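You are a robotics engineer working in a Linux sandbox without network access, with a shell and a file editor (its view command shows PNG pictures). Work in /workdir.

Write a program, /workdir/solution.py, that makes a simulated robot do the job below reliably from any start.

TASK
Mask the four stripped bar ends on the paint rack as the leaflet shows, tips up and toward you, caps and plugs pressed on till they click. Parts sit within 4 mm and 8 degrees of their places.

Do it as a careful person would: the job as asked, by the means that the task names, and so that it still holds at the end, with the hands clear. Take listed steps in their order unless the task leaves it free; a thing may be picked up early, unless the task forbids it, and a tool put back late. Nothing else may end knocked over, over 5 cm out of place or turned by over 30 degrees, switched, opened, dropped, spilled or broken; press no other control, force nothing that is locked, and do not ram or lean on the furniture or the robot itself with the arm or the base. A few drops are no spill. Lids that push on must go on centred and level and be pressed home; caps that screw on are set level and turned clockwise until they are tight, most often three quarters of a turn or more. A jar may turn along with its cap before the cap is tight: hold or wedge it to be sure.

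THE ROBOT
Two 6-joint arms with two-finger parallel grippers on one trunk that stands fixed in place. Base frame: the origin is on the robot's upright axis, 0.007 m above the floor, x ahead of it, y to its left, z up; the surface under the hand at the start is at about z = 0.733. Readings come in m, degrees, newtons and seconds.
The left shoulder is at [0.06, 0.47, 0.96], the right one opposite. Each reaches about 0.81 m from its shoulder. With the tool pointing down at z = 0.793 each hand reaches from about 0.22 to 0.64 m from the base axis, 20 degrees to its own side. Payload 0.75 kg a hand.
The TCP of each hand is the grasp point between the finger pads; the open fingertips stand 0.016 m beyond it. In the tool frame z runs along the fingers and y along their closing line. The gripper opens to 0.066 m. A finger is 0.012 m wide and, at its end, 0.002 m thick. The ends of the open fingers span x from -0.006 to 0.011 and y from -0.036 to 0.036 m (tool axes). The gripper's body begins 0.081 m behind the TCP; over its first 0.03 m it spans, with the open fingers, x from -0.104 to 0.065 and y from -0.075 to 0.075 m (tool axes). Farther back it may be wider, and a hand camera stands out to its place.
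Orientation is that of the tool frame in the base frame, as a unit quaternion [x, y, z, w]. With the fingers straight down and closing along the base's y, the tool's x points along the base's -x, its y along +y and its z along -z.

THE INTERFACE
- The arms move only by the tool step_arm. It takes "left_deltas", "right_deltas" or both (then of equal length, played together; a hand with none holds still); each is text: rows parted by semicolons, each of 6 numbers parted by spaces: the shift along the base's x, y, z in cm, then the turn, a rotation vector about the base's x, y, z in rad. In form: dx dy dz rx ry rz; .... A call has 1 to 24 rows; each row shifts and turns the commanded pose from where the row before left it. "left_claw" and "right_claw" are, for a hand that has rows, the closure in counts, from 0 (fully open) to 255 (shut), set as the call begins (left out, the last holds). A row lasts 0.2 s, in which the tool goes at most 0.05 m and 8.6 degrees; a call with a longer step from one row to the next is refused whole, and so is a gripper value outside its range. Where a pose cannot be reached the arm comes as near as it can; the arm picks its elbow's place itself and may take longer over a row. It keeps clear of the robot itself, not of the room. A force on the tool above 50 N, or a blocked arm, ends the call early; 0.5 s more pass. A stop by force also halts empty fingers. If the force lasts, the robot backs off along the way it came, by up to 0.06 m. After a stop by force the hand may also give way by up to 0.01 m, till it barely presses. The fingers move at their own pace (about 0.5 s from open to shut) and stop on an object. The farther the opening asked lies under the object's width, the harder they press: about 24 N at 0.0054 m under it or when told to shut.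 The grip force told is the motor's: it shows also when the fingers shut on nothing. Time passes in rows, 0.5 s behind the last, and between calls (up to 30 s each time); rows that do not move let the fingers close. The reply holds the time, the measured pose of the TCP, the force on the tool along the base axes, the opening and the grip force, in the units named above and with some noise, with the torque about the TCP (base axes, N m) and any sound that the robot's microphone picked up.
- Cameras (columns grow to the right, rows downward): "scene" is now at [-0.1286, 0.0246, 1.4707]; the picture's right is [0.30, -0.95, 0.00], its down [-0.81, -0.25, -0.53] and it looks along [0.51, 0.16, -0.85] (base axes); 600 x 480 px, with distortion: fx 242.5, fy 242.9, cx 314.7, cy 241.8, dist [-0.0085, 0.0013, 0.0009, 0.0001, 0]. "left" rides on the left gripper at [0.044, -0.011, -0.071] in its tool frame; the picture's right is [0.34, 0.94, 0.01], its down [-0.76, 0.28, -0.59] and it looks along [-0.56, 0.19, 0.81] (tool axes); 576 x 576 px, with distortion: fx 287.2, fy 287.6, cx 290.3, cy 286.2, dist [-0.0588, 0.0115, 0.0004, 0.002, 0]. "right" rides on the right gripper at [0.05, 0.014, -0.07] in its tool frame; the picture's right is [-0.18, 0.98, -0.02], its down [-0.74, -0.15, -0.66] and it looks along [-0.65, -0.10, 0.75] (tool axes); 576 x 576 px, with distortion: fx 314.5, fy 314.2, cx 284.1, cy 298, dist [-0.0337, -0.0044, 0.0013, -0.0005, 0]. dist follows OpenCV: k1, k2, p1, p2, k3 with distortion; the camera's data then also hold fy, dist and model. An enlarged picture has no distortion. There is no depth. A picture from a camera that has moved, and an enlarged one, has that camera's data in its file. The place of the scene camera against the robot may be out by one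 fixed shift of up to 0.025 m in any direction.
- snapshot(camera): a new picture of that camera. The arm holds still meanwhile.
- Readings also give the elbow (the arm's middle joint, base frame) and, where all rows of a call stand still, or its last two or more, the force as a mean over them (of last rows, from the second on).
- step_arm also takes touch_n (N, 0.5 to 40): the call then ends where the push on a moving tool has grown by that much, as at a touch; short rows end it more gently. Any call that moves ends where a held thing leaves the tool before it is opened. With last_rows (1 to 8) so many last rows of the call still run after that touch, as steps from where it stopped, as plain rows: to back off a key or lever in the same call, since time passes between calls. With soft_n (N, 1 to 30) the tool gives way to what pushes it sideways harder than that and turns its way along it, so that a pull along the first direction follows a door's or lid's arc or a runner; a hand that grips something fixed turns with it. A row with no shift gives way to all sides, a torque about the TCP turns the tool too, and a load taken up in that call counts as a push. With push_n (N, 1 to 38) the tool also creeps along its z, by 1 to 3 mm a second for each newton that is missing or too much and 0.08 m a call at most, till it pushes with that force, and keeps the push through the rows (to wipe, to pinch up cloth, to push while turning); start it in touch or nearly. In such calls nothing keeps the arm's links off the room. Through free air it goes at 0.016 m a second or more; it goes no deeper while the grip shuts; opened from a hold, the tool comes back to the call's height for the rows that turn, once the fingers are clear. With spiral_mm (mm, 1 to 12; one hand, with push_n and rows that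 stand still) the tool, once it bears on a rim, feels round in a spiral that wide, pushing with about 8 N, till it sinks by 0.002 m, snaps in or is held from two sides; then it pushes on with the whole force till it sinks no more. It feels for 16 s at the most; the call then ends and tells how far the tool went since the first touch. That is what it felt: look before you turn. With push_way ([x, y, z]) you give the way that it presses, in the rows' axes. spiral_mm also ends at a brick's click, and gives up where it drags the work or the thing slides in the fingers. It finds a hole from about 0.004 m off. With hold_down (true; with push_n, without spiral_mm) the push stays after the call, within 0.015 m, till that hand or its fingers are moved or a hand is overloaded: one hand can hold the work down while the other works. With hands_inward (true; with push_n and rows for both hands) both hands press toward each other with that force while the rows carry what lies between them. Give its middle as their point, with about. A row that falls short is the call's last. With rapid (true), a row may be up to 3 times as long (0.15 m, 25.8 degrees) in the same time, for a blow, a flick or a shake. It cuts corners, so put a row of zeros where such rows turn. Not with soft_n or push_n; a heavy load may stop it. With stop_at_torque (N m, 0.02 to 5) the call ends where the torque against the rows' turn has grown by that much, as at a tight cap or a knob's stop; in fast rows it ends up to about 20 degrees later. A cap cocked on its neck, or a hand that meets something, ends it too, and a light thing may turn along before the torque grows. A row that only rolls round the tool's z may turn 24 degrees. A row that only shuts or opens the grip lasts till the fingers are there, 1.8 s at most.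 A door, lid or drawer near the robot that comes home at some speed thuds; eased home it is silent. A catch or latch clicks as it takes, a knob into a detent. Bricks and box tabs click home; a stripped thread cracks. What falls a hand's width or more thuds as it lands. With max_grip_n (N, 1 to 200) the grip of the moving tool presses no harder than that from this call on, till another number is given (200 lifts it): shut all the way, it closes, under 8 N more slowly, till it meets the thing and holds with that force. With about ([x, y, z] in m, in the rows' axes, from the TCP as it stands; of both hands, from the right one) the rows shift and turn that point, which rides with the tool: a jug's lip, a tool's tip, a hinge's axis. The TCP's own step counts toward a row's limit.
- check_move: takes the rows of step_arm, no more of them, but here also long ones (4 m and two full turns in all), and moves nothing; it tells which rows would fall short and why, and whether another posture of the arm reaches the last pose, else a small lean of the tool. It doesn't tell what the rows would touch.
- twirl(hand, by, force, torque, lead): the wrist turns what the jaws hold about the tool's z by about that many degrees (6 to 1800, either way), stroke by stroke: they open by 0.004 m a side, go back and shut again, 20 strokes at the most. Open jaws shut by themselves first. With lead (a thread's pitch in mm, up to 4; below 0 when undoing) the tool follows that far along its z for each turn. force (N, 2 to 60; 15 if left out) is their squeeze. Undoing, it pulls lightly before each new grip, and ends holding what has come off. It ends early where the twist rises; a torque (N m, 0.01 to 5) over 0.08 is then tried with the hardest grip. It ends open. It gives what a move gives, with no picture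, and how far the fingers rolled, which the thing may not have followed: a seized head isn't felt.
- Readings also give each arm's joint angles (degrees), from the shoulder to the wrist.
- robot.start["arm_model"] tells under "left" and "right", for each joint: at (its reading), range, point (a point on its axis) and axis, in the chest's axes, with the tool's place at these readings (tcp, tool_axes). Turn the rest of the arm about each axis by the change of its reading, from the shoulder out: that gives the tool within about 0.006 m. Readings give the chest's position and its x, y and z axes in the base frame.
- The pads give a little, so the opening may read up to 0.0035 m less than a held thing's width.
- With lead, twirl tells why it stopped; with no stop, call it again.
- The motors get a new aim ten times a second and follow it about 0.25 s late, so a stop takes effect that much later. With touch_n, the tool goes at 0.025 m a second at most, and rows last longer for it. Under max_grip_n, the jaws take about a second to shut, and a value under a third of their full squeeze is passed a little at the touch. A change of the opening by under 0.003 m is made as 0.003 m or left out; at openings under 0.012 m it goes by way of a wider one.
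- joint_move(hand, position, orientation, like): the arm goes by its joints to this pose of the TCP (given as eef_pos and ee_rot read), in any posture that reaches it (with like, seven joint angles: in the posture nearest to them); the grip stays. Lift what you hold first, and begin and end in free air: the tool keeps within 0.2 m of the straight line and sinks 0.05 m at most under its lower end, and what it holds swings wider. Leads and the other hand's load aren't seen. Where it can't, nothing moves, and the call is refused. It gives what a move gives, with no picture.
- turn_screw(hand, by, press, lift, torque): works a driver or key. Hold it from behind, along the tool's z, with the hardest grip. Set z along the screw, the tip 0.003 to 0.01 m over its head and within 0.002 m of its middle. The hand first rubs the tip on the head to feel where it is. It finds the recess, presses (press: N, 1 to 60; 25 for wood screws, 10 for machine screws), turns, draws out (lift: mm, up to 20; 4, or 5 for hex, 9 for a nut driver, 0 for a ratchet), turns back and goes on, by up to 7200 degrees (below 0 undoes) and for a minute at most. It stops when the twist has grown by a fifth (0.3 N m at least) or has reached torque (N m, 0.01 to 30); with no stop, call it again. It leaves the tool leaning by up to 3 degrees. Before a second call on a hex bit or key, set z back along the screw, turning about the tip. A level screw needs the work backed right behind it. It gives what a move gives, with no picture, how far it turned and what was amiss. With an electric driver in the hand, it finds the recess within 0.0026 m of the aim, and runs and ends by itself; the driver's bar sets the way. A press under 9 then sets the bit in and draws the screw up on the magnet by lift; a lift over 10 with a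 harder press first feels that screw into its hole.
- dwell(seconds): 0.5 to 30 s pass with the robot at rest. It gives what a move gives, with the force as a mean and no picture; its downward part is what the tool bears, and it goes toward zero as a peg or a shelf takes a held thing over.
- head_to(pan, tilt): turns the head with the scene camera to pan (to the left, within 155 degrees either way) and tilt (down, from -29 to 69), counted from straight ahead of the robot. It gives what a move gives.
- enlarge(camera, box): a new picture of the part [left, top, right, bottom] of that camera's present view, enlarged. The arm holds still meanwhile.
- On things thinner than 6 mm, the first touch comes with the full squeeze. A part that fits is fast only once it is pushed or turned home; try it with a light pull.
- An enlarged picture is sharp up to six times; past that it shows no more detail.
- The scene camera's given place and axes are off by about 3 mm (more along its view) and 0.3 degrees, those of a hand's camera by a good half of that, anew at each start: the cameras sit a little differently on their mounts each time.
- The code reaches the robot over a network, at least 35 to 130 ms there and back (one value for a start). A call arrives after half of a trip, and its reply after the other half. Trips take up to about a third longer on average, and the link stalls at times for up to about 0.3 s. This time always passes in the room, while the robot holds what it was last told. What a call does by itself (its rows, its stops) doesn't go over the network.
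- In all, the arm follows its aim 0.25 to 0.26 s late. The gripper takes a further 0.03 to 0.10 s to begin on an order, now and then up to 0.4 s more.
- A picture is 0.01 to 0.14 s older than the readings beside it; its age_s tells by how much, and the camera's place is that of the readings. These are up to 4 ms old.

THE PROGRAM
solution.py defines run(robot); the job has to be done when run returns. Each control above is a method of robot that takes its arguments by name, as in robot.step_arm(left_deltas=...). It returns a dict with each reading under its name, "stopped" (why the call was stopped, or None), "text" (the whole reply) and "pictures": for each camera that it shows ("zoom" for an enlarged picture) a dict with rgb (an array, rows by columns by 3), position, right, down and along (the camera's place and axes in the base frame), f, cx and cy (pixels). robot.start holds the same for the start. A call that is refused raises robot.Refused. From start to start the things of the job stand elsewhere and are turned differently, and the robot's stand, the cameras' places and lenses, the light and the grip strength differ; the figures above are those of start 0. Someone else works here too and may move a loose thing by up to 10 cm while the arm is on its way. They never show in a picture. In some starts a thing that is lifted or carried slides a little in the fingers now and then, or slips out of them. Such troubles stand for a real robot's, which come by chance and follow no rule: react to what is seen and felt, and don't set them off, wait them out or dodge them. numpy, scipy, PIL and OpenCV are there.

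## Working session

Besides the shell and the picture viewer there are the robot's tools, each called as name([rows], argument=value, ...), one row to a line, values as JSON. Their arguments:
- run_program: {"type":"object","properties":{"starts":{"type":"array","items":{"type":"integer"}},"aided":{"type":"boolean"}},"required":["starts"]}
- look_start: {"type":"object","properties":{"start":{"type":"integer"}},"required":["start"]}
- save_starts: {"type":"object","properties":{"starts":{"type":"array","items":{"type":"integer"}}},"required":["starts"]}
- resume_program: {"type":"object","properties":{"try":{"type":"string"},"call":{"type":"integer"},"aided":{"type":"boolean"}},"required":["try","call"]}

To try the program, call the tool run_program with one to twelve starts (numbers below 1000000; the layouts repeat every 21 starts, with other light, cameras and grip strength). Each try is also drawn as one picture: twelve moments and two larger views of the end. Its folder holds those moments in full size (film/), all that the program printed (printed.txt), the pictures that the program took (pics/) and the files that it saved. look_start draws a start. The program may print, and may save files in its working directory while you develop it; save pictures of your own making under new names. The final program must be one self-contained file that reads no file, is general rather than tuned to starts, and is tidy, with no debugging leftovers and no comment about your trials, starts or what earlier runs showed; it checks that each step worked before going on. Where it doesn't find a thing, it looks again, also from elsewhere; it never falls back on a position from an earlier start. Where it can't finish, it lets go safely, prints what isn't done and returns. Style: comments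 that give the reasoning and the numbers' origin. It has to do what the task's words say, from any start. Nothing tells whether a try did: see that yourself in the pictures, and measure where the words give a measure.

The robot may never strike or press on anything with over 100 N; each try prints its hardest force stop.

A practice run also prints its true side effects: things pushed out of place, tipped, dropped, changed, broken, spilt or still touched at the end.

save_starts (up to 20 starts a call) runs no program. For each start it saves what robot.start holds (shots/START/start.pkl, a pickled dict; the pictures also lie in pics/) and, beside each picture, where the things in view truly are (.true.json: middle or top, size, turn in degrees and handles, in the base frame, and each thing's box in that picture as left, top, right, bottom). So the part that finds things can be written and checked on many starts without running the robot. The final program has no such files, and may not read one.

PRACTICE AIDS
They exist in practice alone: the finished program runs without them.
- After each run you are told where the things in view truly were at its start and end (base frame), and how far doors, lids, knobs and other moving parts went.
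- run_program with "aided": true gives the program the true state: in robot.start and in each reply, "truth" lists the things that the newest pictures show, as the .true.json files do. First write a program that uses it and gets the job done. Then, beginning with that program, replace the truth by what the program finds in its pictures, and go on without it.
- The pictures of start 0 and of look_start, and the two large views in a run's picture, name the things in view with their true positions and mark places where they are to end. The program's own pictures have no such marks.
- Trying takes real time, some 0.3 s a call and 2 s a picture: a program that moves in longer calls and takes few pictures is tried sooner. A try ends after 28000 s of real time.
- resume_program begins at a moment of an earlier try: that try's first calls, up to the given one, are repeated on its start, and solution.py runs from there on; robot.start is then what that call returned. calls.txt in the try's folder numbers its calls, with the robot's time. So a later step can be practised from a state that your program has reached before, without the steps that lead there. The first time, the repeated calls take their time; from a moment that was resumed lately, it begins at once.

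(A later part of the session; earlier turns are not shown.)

```bash
cd /workdir && cat src/g_plan.py
```

```text
# ---------------------------------------------------------------- planning

class Clutter:
    """All that is on the table besides the job's things, as an upper bound on its height."""
    CELL = 4  # mm

    def __init__(self, world, picture):
        view = TopView(world, picture)
        size = (view.SIZE[1] // self.CELL, view.SIZE[0] // self.CELL)
        light = np.log(cv2.resize(view.rgb, size, interpolation=cv2.INTER_AREA) + 8.0)
        covered = cv2.erode(cv2.resize(view.covered, size), np.ones((3, 3))) > 0
        # Most of the middle is bare table. Shadows dim it, but hardly change its tint.
        light -= np.median(light[35:110, 60:-60].reshape(-1, 3), 0)
        brightness = light.mean(2)
        bare = (np.linalg.norm(light - brightness[..., None], axis=2) < .1) & (brightness > -.8) & (brightness < .5)
        ours = np.zeros(bare.shape, np.uint8)
        for thing in world.known():
            pixels = view.pixels(world.skin(thing.shape, world.pose(thing))) / self.CELL
            ours[tuple(np.clip(pixels, 0, np.subtract(size, 1)).astype(int).T[::-1])] = 1
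        bare = np.uint8(bare & covered) | cv2.dilate(ours, np.ones((7, 7)))
        self.bare = cv2.morphologyEx(cv2.morphologyEx(bare, cv2.MORPH_CLOSE, np.ones((3, 3))),
                                     cv2.MORPH_OPEN, np.ones((3, 3)))
        # Nothing stands before the table's near edge. Elsewhere a thing can be only as tall
        # as the column over its place shows no bare table behind it.
        taken = np.uint8((self.bare == 0) & (np.maximum.accumulate(self.bare, 0) > 0) & covered)
        nadir = (view.eye[:2] - view.CORNER)[::-1] / MM / self.CELL
        column, self.height = taken.copy(), np.zeros(bare.shape, np.float32)
        for height in np.arange(.01, .3, .01):
            self.height[column > 0] = height
            zoom = view.magnification(height)
            column &= cv2.warpAffine(taken, np.c_[np.eye(2) * zoom, nadir * (1 - zoom)], size,
                                     flags=cv2.INTER_NEAREST | cv2.WARP_INVERSE_MAP, borderValue=1)
        self.height = cv2.dilate(self.height, np.ones((5, 5)))

    def cells(self, points):
        cells = (points[:, :2] - TopView.CORNER) / MM / self.CELL
        return tuple(np.clip(cells, 0, np.subtract(self.bare.shape, 1)).astype(int).T)


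def hull_points(corners, spacing):
    """Points about that far apart all over the convex hull of the corners."""
    points = []
    for a, b, c in corners[ConvexHull(corners).simplices]:
        u, v = np.meshgrid(*(steps(0, 1, spacing / 2 / np.linalg.norm(edge)) for edge in (b - a, c - a)))
        inside = u + v <= 1
        points.append(a + np.outer(u[inside], b - a) + np.outer(v[inside], c - a))
    points = np.vstack([corners] + points)
    return points[np.unique(np.round(points / spacing), axis=0, return_index=True)[1]]


def box_points(box, spacing):
    return hull_points(np.array([(x, y, z) for x in box[0] for y in box[1] for z in box[2]]), spacing)


FINGER_POINTS = hull_points(FINGER_CORNERS, 7 * MM)
BODY_POINTS = np.vstack([box_points(box, 14 * MM) for box in HAND_BOXES])
CAMERA_POINTS = box_points(MM * np.array([(-16, 15), (-11, 11), (-24, 4)]), 8 * MM)  # round its lens


def body_points(world, side):
    return np.vstack([BODY_POINTS, CAMERA_POINTS + world.mounts[side][:3, 3]])


def finger_points(opening):
    finger = FINGER_POINTS + EY * opening / 2
    return np.vstack([finger, finger * [1, -1, 1]])


# For each kind, in mm: the width where it is gripped, and the heights between which the fingertips stay.
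WIDTH = {"spindle": 21.1, "collar": 6.0, "bar": 21.6, "cap": 32.1, "plug": 21.7}
GRIP_BAND = {"spindle": (38, 62), "collar": (3.3, 5.3), "cap": (4, 12), "plug": (STEM + 3, 23)}
PAD = np.array([3.5, 0, 10]) * MM  # the middle of the pads' ends in the tool frame
TIP_CORNERS = np.array([[-2.5, 0, 15.7], [10, 0, 15.7]]) * MM
PLAY = 5 * MM                      # each open finger's distance from the part
HOVER = 45 * MM                    # the fingers are clear of any part this far back from its grip

# Ways to have the fingers at a part: its poses in the tool frame (n x 4 x 4), their costs, the opening.
Ways = namedtuple("Ways", "held costs opening")


def tool_turn(pitch, spin=0, roll=0):
    return rot(EX * roll * DEG) @ rot(EZ * spin * DEG) @ rot(EY * (180 - pitch) * DEG)


def round_grasps(kind, scale):
    """The pads close across the body, and the tool leans by a pitch about their line.

    The rack lies beyond the reach of an upright tool, so parts are taken at the lean they go on
    with. The steep pitches are for parts that lie on their side or their top.
    """
    low, high = np.array(GRIP_BAND[kind]) * scale * MM
    for pitch, shallow in product(range(-56, 57, 8), (0, 1)):  # a shallow grip helps where room is short
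        R = tool_turn(pitch)
        height = low + shallow * .45 * (high - low) - ((TIP_CORNERS - PAD) @ R[2]).min()
        grip, cost = np.array([shallow * pitch / 24 * MM, 0, height]), .6 * (pitch / 45) ** 2 + shallow
        if kind == "collar":
            # The rubber ring is taken by its wall, to stay round. Only a fingertip's lower corner reaches it.
            back = (R @ [6 * MM * np.clip(pitch / 45, -1, 1), 0, 5.7 * MM])[0]
            yield from ((grip + (-back, wall * scale * MM, 0), R, cost) for wall in (-13, 13))
        else:
            yield grip, R, cost
    for pitch, sign in product((72, 90, 108, 124, 132), () if kind == "collar" else (1, -1)):
        R = tool_turn(pitch * sign)
        yield EZ * (high - ((TIP_CORNERS - PAD) @ R[2]).max() if pitch > 120 else (low + high) / 2), R, 1


def bar_grasps(scale):
    """The pads close across the level tube, best at the centre of gravity, 50 mm from the ring's axis.

    The rolls past 45 degrees are for a bar end that lies on its side or its back.
    """
    upright = product((36, 50, 62), (0, 180), range(-32, 33, 8), range(-48, 49, 8))
    fallen = product((50,), (0, 180), (-150, -120, -90, -75, -60, 60, 75, 90, 120, 150, 180), range(-40, 41, 20))
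    for x, spin, roll, pitch in [*upright, *fallen]:
        R, up = tool_turn(pitch, spin, roll), rot(EX * roll * DEG)[:, 2]
        sky = rot(EX * round(roll / 90) * 90 * DEG)[:, 2]
        # The lower fingertip has to clear the table, and both have to reach past the tube's middle.
        lowest = ((TUBE_HEIGHT if sky[2] > .5 else 14) * scale * MM + ((TIP_CORNERS - PAD) @ R.T @ sky).min()
                  - abs(R[:, 1] @ sky) * (TUBE_RADIUS * scale * MM + PLAY + 2 * MM))
        rise = max(0, 3 * MM - lowest) / (up @ sky)
        past = -((TIP_CORNERS - PAD) @ R.T @ up).min() - rise
        if past > 2 * MM:
            # Leaning over the bar's tip, the camera looks into its mouth and misses the ring and the spindle.
            blind = (max(pitch - 16, 0) / 9) ** 2 if spin else 0
            cost = (.4 * (np.arccos(min(up @ sky, 1)) / (20 * DEG)) ** 2 + .5 * (pitch / 45) ** 2 + blind
                    + .6 * (x != 50) + max(0, 2 - past / (2.5 * MM)))
            yield np.array([x, 0, TUBE_HEIGHT]) * scale * MM + up * rise, R, cost


def grasps(kind, scale):
    grips, turns, costs = zip(*(bar_grasps(scale) if kind == "bar" else round_grasps(kind, scale)))
    held = [inverse(frame(grip - R @ PAD, R)) for grip, R in zip(grips, turns)]
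    return Ways(np.array(held), np.array(costs), WIDTH[kind] * scale * MM + 2 * PLAY)


def presses(kind, scale):
    """The fingertips' outer corners bear on the middle of a cap, or astride the spindle on a collar."""
    height, opening = (CAP_HEIGHT, 6) if kind == "cap" else (COLLAR_HEIGHT, 26)
    pitches = np.arange(16, 57, 8)
    held = [inverse(frame(EZ * height * scale * MM - R @ TIP_CORNERS[1], R)) for R in map(tool_turn, pitches)]
    return Ways(np.array(held), (pitches / 35) ** 2, opening * scale * MM)


def posture_cost(q, spare=1):
    """Keeps away from a stretched elbow and a straight wrist, where small moves go badly."""
    elbow, wrist = q[..., 2] / DEG, abs(q[..., 4]) / DEG
    cost = ((np.maximum(60 - elbow, 0) / 18) ** 2 + (np.maximum(elbow - 140, 0) / 15) ** 2
            + (np.maximum(30 - wrist, 0) / 15) ** 2 + .1 * q[..., 3] ** 2 + .05 * q[..., 5] ** 2)
    margin = spare * np.array([8, 1, 8, 8, 8, 8]) * DEG
    fine = ((q > JOINT_LOW + margin) & (q < JOINT_HIGH - margin)).all(-1) & (elbow > 22 + 6 * spare) & (wrist > 5 + 5 * spare)
    return np.where(fine, cost, np.inf)


class Room:
    """What the hand has to keep clear of: the table, the clutter, the things and the parts planned as (kind, seat)."""

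    def __init__(self, world, clutter, without=(), planned=()):
        self.world, self.clutter = world, clutter
        bodies = [(thing.shape, world.pose(thing)) for thing in world.known() if thing not in without and not thing.hand]
        bodies += [(SHAPES[kind], world.seat(kind, number)) for kind, number in planned]
        self.points = np.vstack([world.skin(shape, pose) for shape, pose in bodies])
        self.tree = cKDTree(self.points, balanced_tree=False, compact_nodes=True)
        self.top = self.points[:, 2].max()

    def gaps(self, points):
        """Each point's distance from the table and the things, up to 25 mm."""
        gaps = np.minimum(points[:, 2] - self.world.table, .025)
        low = points[:, 2] < self.top + .025
        gaps[low] = np.minimum(gaps[low], self.tree.query(points[low], distance_upper_bound=.025)[0])
        return gaps

    def in_clutter(self, points):
        """How deep the points reach under the clutter's greatest possible height."""
        height = self.clutter.height[self.clutter.cells(points)]
        return (height - (points[:, 2] - self.world.table))[height > 0].max(initial=0)

    def hand_cost(self, side, tool, opening, way_out):
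        """What it costs to have the open hand there and along its way out."""
        hand = np.vstack([finger_points(opening), body_points(self.world, side)])
        tips = np.tile(hand[:, 2] > -25 * MM, 3)
        points = np.vstack([apply(tool, hand) + way_out * part for part in (0, .35, 1)])
        gaps = self.gaps(points)
        # The fingertips are placed to about 1 mm; the rest is known and modelled less well.
        tip_gap, other_gap, depth = gaps[tips].min() - 1.2 * MM, gaps[~tips].min() - 4 * MM, self.in_clutter(points)
        if min(tip_gap, other_gap) < 0:
            return np.inf
        return np.exp(-tip_gap / (1.5 * MM)) + 3 * np.exp(-other_gap / (4 * MM)) + (depth > 0) * (3 + depth / .01)


def way_up(tools):
    """From a grip to where the hand hovers: as straight up as it can while the part is between the pads."""
    closing = tools[..., :3, 1]
    return unit(EZ - closing * closing[..., 2:]) * HOVER


def way_off(world, kind, seat):
    """From a seat back to where the part hangs 18 mm clear of it."""
    return seat[:3, 2] * (TRAVEL[kind] * world.scale + 18) * MM


def let_go_at(world, kind):
    """How far short of home a part is let go. A collar has a finger in it, and slides down by itself."""
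    return (TRAVEL[kind] * world.scale - 2.6) * MM if kind == "collar" else 0


class Station:
    """All the ways in which one arm could be at a part in one pose: costs per way and spin.

    The clearance of a way is worked out only when it looks the best one.
    """
    GUESS = .5  # what the clearance costs where there is fair room

    def __init__(self, room, side, planner, pose, way_out):
        self.room, self.side, self.opening = room, side, planner.ways.opening
        self.poses = pose @ planner.spins
        self.tools = self.poses @ np.linalg.inv(planner.ways.held)[:, None]
        self.ways_out = way_up(self.tools) if way_out is None else way_out + np.zeros(self.tools.shape[:2] + (3,))
        back = self.tools.copy()
        back[..., :3, 3] += self.ways_out
        q = arm_joints(side, self.tools)
        q_back = arm_joints(side, back, q[..., 3])
        self.cost = (posture_cost(q) + posture_cost(q_back)) / 2 + self.GUESS
        # The wrist must not swing through its straight position on the way, nor the tool point upward.
        self.cost[(abs(q - q_back).max(-1) > 50 * DEG) | (q[..., 4] * q_back[..., 4] < 0) | (back[..., 2, 2] > 0)] = np.inf
        if planner.kind == "plug" and way_out is not None:
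            # Only with level fingers does the camera see a tube's mouth past the neighbouring tubes.
            self.cost += (self.tools[..., 2, 1] / .2) ** 4
        self.checked = ~np.isfinite(self.cost)

    def check(self, way):
        """Work out the clearance of this way's best spin; False if that was done before."""
        entry = way, self.cost[way].argmin()
        if self.checked[entry]:
            return False
        cost = self.room.hand_cost(self.side, self.tools[entry], self.opening, self.ways_out[entry])
        self.cost[entry] += max(cost - self.GUESS, 0)
        self.checked[entry] = True
        return True

    def pose(self, way):
        return self.poses[self.cost[way].argmin()]


# One carry: the part's pose in the tool, and its poses (with the spin that suits the arm) at both ends.
Carry = namedtuple("Carry", "cost side held start end")
NO_CARRY = Carry(np.inf, None, None, None, None)


class Planner:
    """Finds carries for the parts of one kind."""

    def __init__(self, world, kind, ways, sides=SIDES):
        self.kind, self.ways, self.sides = kind, ways, sides
        self.spins = np.array([frame(R=rot(EZ * spin * DEG)) for spin in ([0] if kind == "bar" else range(0, 360, 6))])
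        own = cKDTree(SHAPES[kind].skin * world.scale)
        self.costs = [ways.costs + np.where([
            own.query(apply(inverse(held), body_points(world, side)), distance_upper_bound=.006)[0].min() < 1
            for held in ways.held], np.inf, 0) for side in sides]

    def stations(self, room, pose, way_out=None):
        return [Station(room, side, self, pose, way_out) for side in self.sides]

    def seat_stations(self, room, number):
        world = room.world
        seat = world.seat(self.kind, number)
        # The last 2 mm of a collar's way are left out, as its inner finger comes close over the spindle.
        early = seat[:3, 2] * (let_go_at(world, self.kind) + 2.1 * MM * (self.kind == "collar"))
        return self.stations(room, shifted(seat, early), way_off(world, self.kind, seat) - early)

    def totals(self, *stops):
        return np.array([costs + sum(station.cost.min(1) for station in stations)
                         for costs, *stations in zip(self.costs, *stops)])

    def carry(self, *stops):
        """The cheapest arm and way that serve one or two stops, each given by its stations."""
        while True:
            totals = self.totals(*stops)
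            arm, way = np.unravel_index(totals.argmin(), totals.shape)
            if not np.isfinite(totals[arm, way]):
                return NO_CARRY
            if not any(stop[arm].check(way) for stop in stops):
                return Carry(totals[arm, way], self.sides[arm], self.ways.held[way],
                             stops[0][arm].pose(way), stops[-1][arm].pose(way))

    def spots(self, room, poses):
        """Free places on the table for these resting poses, as (cost of the crowding, stations)."""
        world, clutter = room.world, room.clutter
        free = clutter.bare.copy()
        free[clutter.cells(room.points)] = 0
        space = cv2.distanceTransform(free, cv2.DIST_L2, 5) * clutter.CELL * MM
        places = np.array(list(product(np.arange(.25, .56, .01), np.arange(-.42, .43, .01), [world.table])))
        for pose in poses:
            footprint = world.skin(SHAPES[self.kind], pose)[::25]
            gaps = space[clutter.cells((places[:, None] + footprint).reshape(-1, 3))].reshape(len(places), -1).min(1)
            while gaps.max() > .012:  # the roomiest place, then the roomiest that is well away from it
                place = places[gaps.argmax()]
                yield 3 * np.exp(-gaps.max() / .025), self.stations(room, shifted(pose, place))
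                gaps[np.linalg.norm(places - place, axis=1) < .025 * len(poses) ** .5] = 0

    def to_table(self, room, poses, starts=None, ends=None):
        """The best carry from `starts` to a free spot. Its cost includes that of going on to `ends`."""
        starts, ends = ([stations] if stations else [] for stations in (starts, ends))
        hopes = [(crowding + self.totals(*starts, spot).min() + self.totals(spot, *ends).min(), crowding, spot)
                 for crowding, spot in self.spots(room, poses)]
        best = NO_CARRY
        for tried, (hope, crowding, spot) in enumerate(sorted(hopes, key=lambda entry: entry[0])):
            if hope >= best.cost or tried >= (15 if best.side else 60):
                break
            first = self.carry(*starts, spot)
            cost = first.cost + crowding + (self.carry(spot, *ends).cost if first.side else 0)
            if cost < best.cost:
                best = first._replace(cost=cost)
        return best


def upright_poses(kind):
    return [standing(kind, np.zeros(3), yaw * DEG) for yaw in (range(90, 271, 30) if kind == "bar" else [0])]


def halfway_poses(world, kind):
    """How a part can be left if the hand can't turn it upright at once.

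    A round one is laid on its side. A bar end, let go a little tilted and raised, rocks onto its ring.
    """
    poses = [pose for down in ON_SIDE[kind] for pose in lying(world, kind, np.zeros(3), down, 45)]
    tilted = [shifted(pose, EZ * 9 * MM) @ frame(R=rot(EX * roll * DEG)) for pose in upright_poses(kind) for roll in (-14, 14)]
    return [tilted, poses] if kind == "bar" else [poses]


class Schedule:
    """Decides which part goes where next."""
    DETOUR = 2.0  # what setting a part down and taking it anew costs beyond the two carries

    def __init__(self, world, clutter):
        self.world, self.clutter = world, clutter
        self.planners = {kind: Planner(world, kind, grasps(kind, world.scale)) for kind in ORDER}

    def room(self, without=(), done=()):
        """The room without some things, and with all seats of some kinds filled."""
        return Room(self.world, self.clutter, without, [(kind, n) for kind in done for n in self.world.open_seats(kind)])

    def relay(self, part, starts, ends):
        """The best carry to a free spot from which the part can go on, or at least be turned further."""
        planner, room, up = self.planners[part.kind], self.room([part], ORDER), self.world.pose(part)[2, 2]
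        choices = [(upright_poses(part.kind), ends)]
        choices += [(poses, onward) for poses in halfway_poses(self.world, part.kind) for onward in (ends, None)
                    if poses and poses[0][2, 2] > up + .3]
        carries = (planner.to_table(room, poses, starts, onward) for poses, onward in choices)
        return next((carry for carry in carries if carry.side), NO_CARRY)

    def rescue(self, kind):
        """A part that those of this kind will shut in once they are mounted, and its carry to a free spot."""
        world, stage = self.world, ORDER.index(kind)
        for later, planner in list(self.planners.items())[stage:]:
            gone = [thing for other in ORDER[:ORDER.index(later) + 1] for thing in world.loose(other)]
            then = self.room(gone, [kind])
            parts = sorted(world.loose(later), key=lambda part: world.pose(part)[1, 3])
            for part, number in zip(parts, world.open_seats(later)):
                cost = planner.carry(planner.stations(then, world.pose(part))).cost
                if cost > 3.5 and (later != kind or len(parts) > 1):
                    starts = planner.stations(self.room([part]), world.pose(part))
                    if planner.carry(starts).cost < cost - 1.5:
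                        yield part, starts, number

    def next_carry(self, kind):
        """The part to move next, its carry, and the seat that it goes to (None: to the table)."""
        world, planner, hurry = self.world, self.planners[kind], {}
        for part, starts, number in self.rescue(kind):
            hurry[part] = 10
            if part.kind != kind:
                room = self.room([part], ORDER[:ORDER.index(part.kind)])
                carry = self.relay(part, starts, self.planners[part.kind].seat_stations(room, number))
                if carry.side:
                    return part, carry, None
        parts, numbers = world.loose(kind), world.open_seats(kind)
        room = self.room()
        starts = {part: planner.stations(self.room([part]), world.pose(part)) for part in parts}
        ends = {number: planner.seat_stations(room, number) for number in numbers}
        for number in numbers:  # a seat that its neighbours will crowd comes first
            last = Room(world, self.clutter, parts, [(kind, other) for other in numbers if other != number])
            hurry[number] = (min(planner.carry(planner.seat_stations(last, number)).cost, 20)
                             - min(planner.carry(ends[number]).cost, 20))
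        direct = {(part, number): planner.carry(starts[part], ends[number]) for part in parts for number in numbers}
        pairs = min((list(zip(parts, order)) for order in permutations(numbers)),
                    key=lambda pairs: sum(min(direct[pair].cost, 9) for pair in pairs))
        pairs.sort(key=lambda pair: .1 * min(direct[pair].cost, 9) - hurry.get(pair[0], 0) - hurry[pair[1]])
        for part, number in pairs + list(direct):
            carry = direct[part, number]
            if carry.cost > 6:
                relay = self.relay(part, starts[part], ends[number])
                if relay.cost + self.DETOUR < carry.cost:
                    return part, relay, None
            if carry.side:
                return part, carry, number
        raise Mishap("there is no way to carry a %s to its place" % kind)


def raised(side, q, lift):
    """The joints that put the tool this much higher, drawn in where the arm would get too straight."""
    tool = shifted(arm_pose(side, q)[0], EZ * lift)
    wrist = tool[:3, 3] - HAND * tool[:3, 2] - SHOULDERS[side]
    reach = max(.58, np.linalg.norm(wrist - EZ * lift))
    beyond = max(0, np.hypot(*wrist[:2]) - np.sqrt(reach ** 2 - wrist[2] ** 2))
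    return arm_joints(side, shifted(tool, -beyond * unit(wrist * [1, 1, 0])), q[3])


def joint_line(a, b):
    """Rows from a to b (without a), each at most about 4 cm at the tool and 7 degrees in a joint."""
    n = int(max(abs(b - a)[:3].max() * .6 / .04, abs(b - a).max() / (7 * DEG))) + 1
    return list(np.linspace(a, b, n + 1)[1:])


def route(room, side, start, goal, hand):
    """Joint rows from start to goal that arch over all in the way; hand holds its points and its load's."""
    def rows_through(corners):
        return np.array(corners[:1] + [q for a, b in zip(corners, corners[1:]) for q in joint_line(a, b)])

    def gap_at(rows):
        points = np.vstack([apply(arm_pose(side, q)[0], hand) for q in rows])
        return room.gaps(points).min() - room.in_clutter(points)

    def roomiest(choices, wanted):
        """The first of these lists of corners whose path keeps the wanted gap, or else the one that comes nearest."""
        best = -np.inf, choices[0]
        for corners in choices:
            if best[0] < wanted and ((corners > JOINT_LOW) & (corners < JOINT_HIGH)).all():
                rows = rows_through(corners)
                gap = gap_at(np.vstack(np.linspace(rows[:-1], rows[1:], 4)[1:]))
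                best = max(best, (gap, corners), key=lambda entry: entry[0])
        return best[1]

    def way_out(q):
        """Where something hangs over the hand, it first backs out along the tool, or level, or toward the robot."""
        tool = arm_pose(side, q)[0]
        backs = [arm_joints(side, shifted(tool, -length * unit(way)), q[3])
                 for length in (.03, .06) for way in (tool[:3, 2], tool[:3, 2] * [1, 1, 0], EX)]
        choices = [[q]] + [[q, back] for back in backs if np.isfinite(back).all()]
        return roomiest([corners + [raised(side, corners[-1], .06)] for corners in choices],
                        min(.012, gap_at([q]) - 2 * MM))[:-1]

    first, last = way_out(start), way_out(goal)[::-1]
    heights = [arm_pose(side, q)[0][2, 3] for q in (first[-1], last[0])]
    arches = [[raised(side, q, level - height) for q, height in zip((first[-1], last[0]), heights) if level > height + .005]
              for level in [min(heights), *(max(heights) + np.arange(0, .16, .03))]]
    corners = roomiest([first + arch + last for arch in arches], min(.02, gap_at([start, goal]) - 2 * MM))
    return eased(rows_through(corners))[1:]
```

```bash
cd /workdir && cat src/h_arm.py && cat dev/trace.py && cat tools/brief.py
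```

```text
# ---------------------------------------------------------------- moving

def friction(q):
    """How far each joint's command has to lead it to move it, and how far gravity takes it along.

    Measured by reversing the joints; both grow with the lever of the weight that a joint bears.
    """
    forearm = .7 * FOREARM * np.sin(q[1] + q[2])
    whole = forearm + UPPER_ARM[0] * np.cos(q[1]) + UPPER_ARM[2] * np.sin(q[1])
    return (np.array([.12, .5 + 1.65 * whole, .33 + .5 * forearm, .06, .16, .02]) * DEG,
            np.array([0, 3 * whole, 2.7 * forearm, 0, 0, 0]) * DEG)


STIFFNESS = np.array([43, 265, 227, 78, 37, 10.4])      # N m a radian, from how the joints give under load
SCATTER = np.array([.06, .12, .16, .05, .1, .05]) * DEG  # of where a joint that was moved comes to rest
STILL = np.zeros(6)


class Arm:
    """Moves one tool to true poses.

    A joint starts to move only once its command leads it by its friction band. So the rows carry
    that lead along, and turn it round wherever the joint turns round. The joints are also springs
    of very different stiffness: to push straight, each is wound up by its own share of the force.
    """

    def __init__(self, robot, world, side):
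        self.robot, self.world, self.side = robot, world, side
        self.lens = robot.start["pictures"][side]
        self.lead = np.zeros(6)    # command less joint angle, without gravity's share
        self.strain = np.zeros(6)  # the part of the lead that is meant to push
        self.asked = WIDEST        # the opening that the grip was last told
        self.reply = robot.start

    @property
    def q(self):
        return self.world.joints[self.side] + self.world.x[World.OFFSETS[self.side]]

    @property
    def tool(self):
        return self.world.tool(self.side)[0]

    @property
    def opening(self):
        return self.world.opening[self.side]

    @property
    def holds(self):
        return self.opening > self.asked + .7 * MM

    def joints_for(self, tool, roll_near):
        q = arm_joints(self.side, nudged(tool, -self.world.x[World.WOBBLE[self.side]]), roll_near)
        if not ((q > JOINT_LOW) & (q < JOINT_HIGH)).all():
            raise Mishap("a pose is out of the %s arm's reach" % self.side)
        return q

    def send(self, rows, opening=None):
        """Play rows of twists (m, rad)."""
        options = {}
        if opening is not None:
            self.asked = opening
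            options[self.side + "_claw"] = int(np.clip(round(255 * (1 - opening / WIDEST)), 0, 255))
        for first in range(0, len(rows), 24):
            options[self.side + "_deltas"] = ";".join(
                "%.2f %.2f %.2f %.3f %.3f %.3f" % (*row[:3] * 100, *row[3:]) for row in rows[first:first + 24])
            self.reply = self.robot.step_arm(**options)
            self.world.read(self.reply)
            if self.reply["stopped"]:  # the robot has set the command to where the arm is
                self.lead, self.strain = friction(self.q)[1], np.zeros(6)
                raise Mishap("the %s arm was %s" % (self.side, self.reply["stopped"]))

    def rows(self, commands):
        """Rows that take the command from the first of these true joint angles through the others."""
        offsets = self.world.x[World.OFFSETS[self.side]]
        at, rows = arm_pose(self.side, commands[0] - offsets)[0], []
        for q in commands[1:]:
            goal = arm_pose(self.side, q - offsets)[0]
            whole = twist_between(at, goal)
            for left in range(int(max(np.linalg.norm(whole[:3]) / .049, np.linalg.norm(whole[3:]) / .147)), -1, -1):
                row = twist_between(at, goal) / (left + 1)
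                rows.append(np.r_[row[:3].round(4), row[3:].round(3)])  # as the robot rounds them
                at = nudged(at, rows[-1])
        return rows

    def follow(self, path, opening=None, strain=None):
        """Go through a list of true joint angles; in touch with something if a strain is given."""
        start = q = self.q
        band, sag = friction(q)
        # A joint that is to stay is eased off its band's edge, or the command's jitter would move it.
        idle = np.maximum(band - 2.5 * SCATTER, 0)
        lead, way = np.clip(self.lead - self.strain, -idle, idle), np.zeros(6)
        commands, strains = [q + self.lead - sag], np.linspace(self.strain, STILL if strain is None else strain, len(path) + 1)
        for goal, self.strain in zip(path, strains[1:]):
            way = np.where(abs(goal - q) > .02 * DEG, np.sign(goal - q), way)
            if len(commands) == 1:
                commands.append(q + np.where(way, way * band, lead) + strains[0] - sag)
            q, (band, sag) = goal, friction(goal)
            commands.append(q + np.where(way, way * band, lead) + self.strain - sag)
        self.send(self.rows(commands) + [STILL], opening)
        self.lead = commands[-1] + sag - self.q
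        if strain is None:  # in free air a joint that has moved shows where its band ends
            gone = abs(self.q - start)
            trust = np.clip(gone / DEG, .4, 1) * (gone > SCATTER / 2) * abs(way)
            self.lead = np.clip(self.lead + trust * (way * band - self.lead), -band, band)

    def line(self, goal, step=10 * MM, **options):
        start, path = self.tool, [self.q]
        whole = twist_between(start, goal)
        n = int(max(np.linalg.norm(whole[:3]) / step, np.linalg.norm(whole[3:]) / .1)) + 1
        for i in range(n):
            path.append(self.joints_for(nudged(start, whole * (i + 1) / n), path[-1][3]))
        self.follow(eased(path)[1:], **options)

    def correction(self, goal, point, axis, across, along):
        """How far the tool's `point` is from where goal puts it, in units of the given distances
        (and of 0.7 degrees), and the joint angles that set it right.

        Each of the big joints scatters by a mm at the tool, so it is moved only where that pays.
        """
        weight = np.eye(6) / (.7 * DEG)
        weight[:3, :3] = (np.eye(3) - np.outer(axis, axis)) / across + np.outer(axis, axis) / along
        weight = weight @ lever(goal[:3, :3] @ point)
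        now, per_joint = arm_pose(self.side, self.q)
        error, A = weight @ twist_between(self.tool, goal), weight @ per_joint
        choices = []
        for big in product((0, 1), repeat=3):
            used, change, rest = A * np.r_[big, 1, 1, 1], np.zeros(6), error
            for _ in range(2):
                change += np.linalg.solve(used.T @ used + np.eye(6) / (8 * DEG) ** 2, used.T @ rest)
                rest = error - weight @ twist_between(now, arm_pose(self.side, self.q + change)[0])
            choices.append((rest @ rest + np.sum((used * SCATTER) ** 2) / 2, tuple(change)))
        return max(np.linalg.norm(error[:3]), np.linalg.norm(error[3:]) / 1.5), self.q + min(choices)[1]

    def settle(self, goal, point=PAD, axis=EZ, across=.7 * MM, along=1.2 * MM, tries=8):
        """Edge the tool on until its `point` is within these distances of where goal puts it."""
        for left in range(tries, -1, -1):
            error, q = self.correction(goal, point, axis, across, along)
            if error < 1 + .08 * (tries - left) or not left:
                return error
            self.follow([q])

    def pushing(self, force, point):
        """The strain with which the tool pushes by this force at its `point`."""
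        tool, per_joint = arm_pose(self.side, self.q)
        return force @ (lever(tool[:3, :3] @ point) @ per_joint)[:3] / STIFFNESS

    def wiggle(self, q, point):
        """A path round these joint angles on which the wrist takes the tool's `point` about 2 mm out."""
        tool, per_joint = arm_pose(self.side, q)
        levers = np.linalg.norm((lever(tool[:3, :3] @ point) @ per_joint)[:3, 3:5], axis=0)
        roll, pitch = np.eye(6)[3:5] * np.minimum(2 * MM / levers, DEG)[:, None]
        return [q + pitch, q + roll, q - pitch, q - roll, q]

    def bear_on(self, q, direction, point, forces):
        """From these joint angles push with each of the forces in turn, till something clicks or gives way.

        The command is moved against any sideways drift of the tool's `point`.
        """
        world, (band, sag) = self.world, friction(q)
        snaps, (tool, per_joint) = world.snaps[world.at_pin], arm_pose(self.side, q)
        per_shift = np.linalg.pinv(lever(tool[:3, :3] @ point) @ per_joint, .005)[:, :3]
        for force in forces:
            self.strain = self.pushing(direction * force, point)
            command = q + self.strain + np.clip(2 * self.strain, -band, band) - sag
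            try:
                self.send(self.rows([self.q + self.lead - sag, command]) + [STILL])
            except Mishap:  # the robot's own limit ends the push
                return
            self.lead = command + sag - self.q
            drift = apply(arm_pose(self.side, self.q)[0], point) - apply(tool, point)
            if world.snaps[world.at_pin] > snaps or np.linalg.norm(drift) > 8 * MM:
                break
            q = q - .6 * per_shift @ (drift - direction * (drift @ direction))
        self.relax()

    def relax(self):
        """Stop pushing, so that the hand won't jump when it lets go."""
        if self.strain.any() or (abs(self.lead) > friction(self.q)[0] + .7 * DEG).any():
            self.follow([self.q], strain=STILL)

    def grip(self, opening):
        try:
            self.send(2 * [STILL], opening)
        except Mishap:  # a jolt as the fingers meet a part can stop the call
            self.send(2 * [STILL], opening)

    def picture(self, points=None):
        """A picture from this hand, enlarged on these points if there are any."""
        world, lens = self.world, self.lens
        size = np.shape(lens["rgb"])[0]
        middle, half = np.full(2, size / 2), size / 2
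        if points is not None:
            seen = apply(inverse(self.tool @ world.mounts[self.side]), points)
            seen[:, 2] = np.maximum(seen[:, 2], .02)
            pixels = np.clip(lens["f"] * seen[:, :2] / seen[:, 2:] + (lens["cx"], lens["cy"]), 0, size)
            half = min(np.ptp(pixels, axis=0).max() / 2 + lens["f"] * .025 / seen[:, 2].mean(), half)
            middle = np.clip((pixels.min(0) + pixels.max(0)) / 2, half, size - half)
        box = [int(edge) for edge in np.r_[middle - half, middle + half]]
        reply = self.robot.enlarge(camera=self.side, box=box)
        world.hear(reply)
        picture = Picture(self.side, reply["pictures"]["zoom"])
        tool = picture.told @ inverse(world.mounts[self.side])
        world.joints[self.side] = refined_joints(self.side, world.joints[self.side], tool)
        world.prepare(picture)
        return picture




# ================================================================ development tracing
import pickle as _pk, time as _tm, traceback as _tb
np.set_printoptions(suppress=True, linewidth=220)
class _D: n=0; job=None; depth=0; clock=0; log=[]
def say(*a): print('%4d %6.1f '%(_D.n,_D.clock)+'  '*_D.depth,*a,file=open('say.txt','a'))
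def _nm(t): return '%s%d'%(t.kind,(t.slot.start-56)//6%4)
def _tw(t): return '%s %s'%((t[:3]/MM).round(1),(t[3:]/DEG).round(1))
def _s(a):
    if isinstance(a,Thing): return _nm(a)
    if isinstance(a,Arm): return a.side
    if isinstance(a,Carry): return 'carry(%s %.1f pitch %.0f from %s to %s)'%(a.side,a.cost,np.degrees(np.arctan2(-a.held[0,2],-a.held[2,2])),a.start[:3,3].round(3),a.end[:3,3].round(3)) if a.side else 'none'
    if isinstance(a,(tuple,list)): return '('+','.join(_s(x) for x in a)+')'
    if isinstance(a,np.ndarray): return str(a[:3,3].round(4)) if a.shape==(4,4) else str(a.round(3)) if a.size<7 else '..'
    if isinstance(a,float): return '%.4g'%a
    if isinstance(a,(Picture,dict)): return '.'
    return str(a)
class _Robot:
    def __init__(s,r): s._r=r; s.start=r.start; s.Refused=r.Refused
    def __getattr__(s,name):
        def f(**k):
            r=getattr(s._r,name)(**k);_D.n+=1;_D.clock=r.get('clock',_D.clock);_D.log.append((name,k,{a:b for a,b in r.items() if a not in('pictures','truth')}))
            if 'truth' in r: _D.truth=r['truth']
            if name=='step_arm':
                ex=[l for l in r['text'].split('\n') if not l.startswith(('left_','right_','clock','chest','head','truth')) and 'joints allow a turn' not in l and 'stops so far' not in l]
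                if ex or r['stopped']: say('!!',r['stopped'],ex)
            return r
        return f
def _wrap(cls,name,after=None,quiet=False):
    if not hasattr(cls,name): return
    f=getattr(cls,name)
    def g(self,*a,**k):
        if not quiet: say(name,*[_s(x) for x in a])
        _D.depth+=not quiet;n0=_D.n;t0=_tm.process_time()
        try: r=f(self,*a,**k)
        except Mishap as e:
            if not hasattr(e,'said'): e.said=1;say('MISHAP',e)
            raise
        finally: _D.depth-=not quiet
        if after: after(self,r,a,k,_D.n-n0,_tm.process_time()-t0)
        return r
    setattr(cls,name,g)
def _overlay(W,p,seen,tag=''):
    im=(255*(p.rgb/255.)**.75).astype(np.uint8)
    for t in W.known():
        if any(c[0] is t for c in p.covers):
            for u in p.outline(t.shape,W.expected(p,t)[0],t)[1]: cv2.circle(im,tuple(int(a) for a in u*16),10 if p.camera=='scene' else 18,(0,255,0) if t in seen else (255,0,255),-1,cv2.LINE_AA,4)
    cv2.imwrite('o%04d%s.jpg'%(_D.n,tag),im[:,:,::-1],[cv2.IMWRITE_JPEG_QUALITY,88])
_obs=World.observe
def _observe(W,p,things,*a,**k):
    x0=W.x.copy();seen=_obs(W,p,things,*a,**k);miss=[_nm(t) for t in things if t not in seen and W.in_view(p,t) is not None]
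    say('see',p.camera,' '.join('%s:%.0f/%.0f'%(_nm(t),s.quality*100,(s.misfit(W.expected(p,t)[0])**2).sum()) for t,s in seen.items()),'MISS '+','.join(miss) if miss else '',*(['wob',_tw(W.x[W.WOBBLE[p.camera]])] if p.camera!='scene' else []),*['| %s moved %s'%(_nm(t),_tw((W.x-x0)[t.slot])) for t in seen if t.hand or np.abs((W.x-x0)[t.slot][:3]).max()>.7*MM and _D.n>45])
    _overlay(W,p,seen);return seen
World.observe=_observe
def _F(a): return 'F %s w %.1f/%.1f'%(np.array(a.reply[a.side+'_ft_force']),a.opening/MM,a.reply[a.side+'_gripper_force'])
_wrap(Arm,'settle',lambda s,r,a,k,n,t:say('settle',n,_tw(twist_between(a[0],s.tool)),'q',(s.q/DEG).round()),True)
_wrap(Arm,'line',lambda s,r,a,k,n,t:say('line',a[0][:3,3].round(4),_tw(twist_between(a[0],s.tool)),_F(s)),True)
_wrap(Arm,'grip',lambda s,r,a,k,n,t:say('grip %.1f'%(a[0]/MM),_F(s)),True)
_wrap(Job,'travel',lambda s,r,a,k,n,t:say('travel',a[0].side,a[1][:3,3].round(3),_tw(twist_between(a[1],a[0].tool)),'q',(a[0].q/DEG).round(),'cpu %.1f'%t),True)
_wrap(Job,'inspect',lambda s,r,a,k,n,t:say('inspect',_nm(a[1]),'proud %.1f'%(s.world.proud(a[1])/MM),'home',a[1].home,'owed',s.world.clicks_owed(a[1].seat),'skew',[round(float(s.world.skew(b)/DEG),1) for b in s.world.known('bar') if b.seat==a[1].seat]),True)
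_wrap(World,'sight',lambda s,r,a,k,n,t:say('sight',_nm(a[1]),r and 'q %.2f #%d/%d'%(r.quality,r.choice,len(a[2])),r and _tw(both(s.pose(a[1]).T)@twist_between(s.pose(a[1]),s.from_picture(a[0],r.pose)))) or setattr(_D,'pic',a[0]),True)
_wrap(Job,'look_at_held',lambda s,r,a,k,n,t:say('held',_nm(a[1]),_tw(s.world.x[a[1].slot]),'w %.1f'%(a[0].opening/MM)),True)
def _trail(name,fmt):
    cls=Job if hasattr(Job,name) else Arm;f=getattr(cls,name)
    def g(self,*a,**k):
        arm=a[0] if cls is Job else self;out=[];snd=arm.send
        def send(*b,**kk):
            try: snd(*b,**kk)
            finally: out.append(fmt(arm,a))
        arm.send=send
        try: return f(self,*a,**k)
        finally: del arm.send;say(name,' '.join(out))
    setattr(cls,name,g)
def _off(arm,home,point,axis): d=(apply(arm.tool,point)-apply(home,point))/MM;return '%.1f/%.1f'%(d@axis,np.linalg.norm(d-(d@axis)*axis))
_trail('slide',lambda arm,a:_off(arm,*a[1:4])+'*'*int(arm.strain.any()))
_trail('bear_on',lambda arm,a:_off(arm,arm_pose(arm.side,a[0])[0],a[2],-a[1])+':%.0fN'%(-np.array(arm.reply[arm.side+'_ft_force'])@a[1]))
for _n in('pick','free_hands','search_by_hand','put_away','drag','set_down','mount','press','get_to_know','overview','take_stock','reseat','remount','clear_way'): _wrap(Job,_n)
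_wrap(Schedule,'next_carry',lambda s,r,a,k,n,t:say('PLAN',_s(r),'cpu %.1f'%t),True)
_wrap(Job,'get_to_know',lambda s,r,a,k,n,t:say('known',len(s.world.known()),'off',(s.world.x[:12]/DEG).round(2),'sd',(np.sqrt(np.diag(s.world.P))[:12]/DEG).round(2),'z %.4f k %.4f'%(s.world.table,s.world.scale)) or cv2.imwrite('clutter.png',np.vstack([s.clutter.bare[::-1,::-1]*255,np.uint8(np.sqrt(s.clutter.height[::-1,::-1]/.3)*255)])),True)
_init=Job.__init__
def _ji(s,r): _D.job=s;_init(s,r)
Job.__init__=_ji
def _snap(J):
    W=J.world;return dict(n=_D.n,x=W.x.copy(),P=W.P.copy(),mounts=W.mounts,joints=dict(W.joints),opening=dict(W.opening),last=dict(W.last_look),snd=(W.at_pin,W.snaps,W.pops),things=[{k:v for k,v in t.__dict__.items() if k!='shape'} for t in W.things],clutter=J.clutter.__dict__,wide={k:v for k,v in J.wide.__dict__.items() if k not in('rgb','smooth','covers')},arms={h:dict({k:v for k,v in a.__dict__.items() if k not in('robot','world','reply','lens','send')},lens={k:(np.zeros((576,576,0)) if k=='rgb' else v) for k,v in a.lens.items()}) for h,a in J.arms.items()},clock=_D.clock)
class _Lazy:
    def __init__(s,J): s.J=J
    def __getattr__(s,n): s.J.schedule=Schedule(s.J.world,s.J.clutter);return getattr(s.J.schedule,n)
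def _restore(S,robot):
    J=Job.__new__(Job);W=World.__new__(World);_D.job=J;J.robot=robot;J.world=W;W.x,W.P,W.mounts,W.joints,W.opening,W.last_look=[S[k] for k in('x','P','mounts','joints','opening','last')];W.things=[];W.at_pin,W.snaps,W.pops=S.get('snd',(None,Counter(),Counter()))
    for d in S['things']: t=Thing(d['kind'],d['slot']);t.__dict__.update(d);W.things.append(t)
    W.rack,W.holder=W.things[:2];J.clutter=Clutter.__new__(Clutter);J.clutter.__dict__.update(S['clutter']);J.wide=Picture.__new__(Picture);J.wide.__dict__.update(S['wide']);J.arms={}
    for h in SIDES:
        class R: start=dict(robot.start if robot else {},pictures={h:S['arms'][h]['lens']})
        a=J.arms[h]=Arm(R,W,h);a.robot=robot;a.__dict__.update(S['arms'][h])
    J.tries=Counter();J.setbacks=0;J.schedule=_Lazy(J)
    _D.n=S['n'];return J
_nc=Schedule.next_carry
def _next(S,*a,**k):
    if _D.job.robot: _pk.dump(_snap(_D.job),open('s%04d.pkl'%_D.n,'wb'))
    return _nc(S,*a,**k)
Schedule.next_carry=_next
_route=route
def route(room,side,start,goal,hand):
    rows=_route(room,side,start,goal,hand);R=np.array([start]+rows);P=np.vstack([apply(arm_pose(side,q)[0],hand) for q in np.vstack(np.linspace(R[:-1],R[1:],4)[1:])]);g=room.gaps(P).min();c=room.in_clutter(P)
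    if g<.006 or c>0: say('!! TIGHT %.1f clutter %.0f'%(g/MM,c/MM))
    return rows
_run=run
def run(robot):
    robot=_Robot(robot);t0=_tm.time()
    try:
        if RESUME:
            cv2.setNumThreads(1);J=_restore(_pk.load(open(RESUME,'rb')),robot);J.world.read(robot.start);experiment(J) if 'experiment' in globals() else (J.work(),J.finish())
        else: _run(robot)
    except Exception: say(_tb.format_exc());print(_tb.format_exc()[-300:])
    finally:
        if _D.job and _D.job.clutter: _pk.dump(_snap(_D.job),open('s%04d.pkl'%_D.n,'wb'))
        _pk.dump(_D.log,open('log.pkl','wb'));say('END cpu %.0f real %.0f'%(_tm.process_time(),_tm.time()-t0))
# brief.py run... : one line per op (only the unusual ones unless -v)
import sys,re
V='-v' in sys.argv
for r in [a for a in sys.argv[1:] if a!='-v']:
    L=[re.sub(' +',' ',l.strip()) for l in open('/workdir/runs/%s/say.txt'%r)];out=[];slides=0;cur=''
    for l in L:
        p=l.split(' ',2)
        if len(p)<3 or not p[0].isdigit():
            if 'Error' in l: out.append(l[:100])
            continue
        n,t=p[0],p[2]
        if t.startswith('PLAN'): cur=t[6:].split(',')[0];slides=0;V and out.append('\n'+n+':'+cur)
        elif t.startswith('slide'):
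            slides+=1
            if slides>1: out.append('%s:retry-%s'%(n,cur))
        elif t.startswith('MISHAP'): out.append('%s:[%s %s]'%(n,cur,t[7:90]))
        elif t.startswith(('press','reseat','drag','remount')): slides=-9;cur=t.split()[1];(V or not t.startswith('press cap')) and out.append(n+':'+t.replace(' ','-'))
        elif t.startswith('!!') and (V or "None ['heard: snap']" not in t): out.append(n+':'+(t[3:110] if t[3:7]!='None' else t[9:70]))
        elif t.startswith('END'): out.append('%s/%ss %s'%(n,p[1],t))
    print(r,' '.join(out))
```

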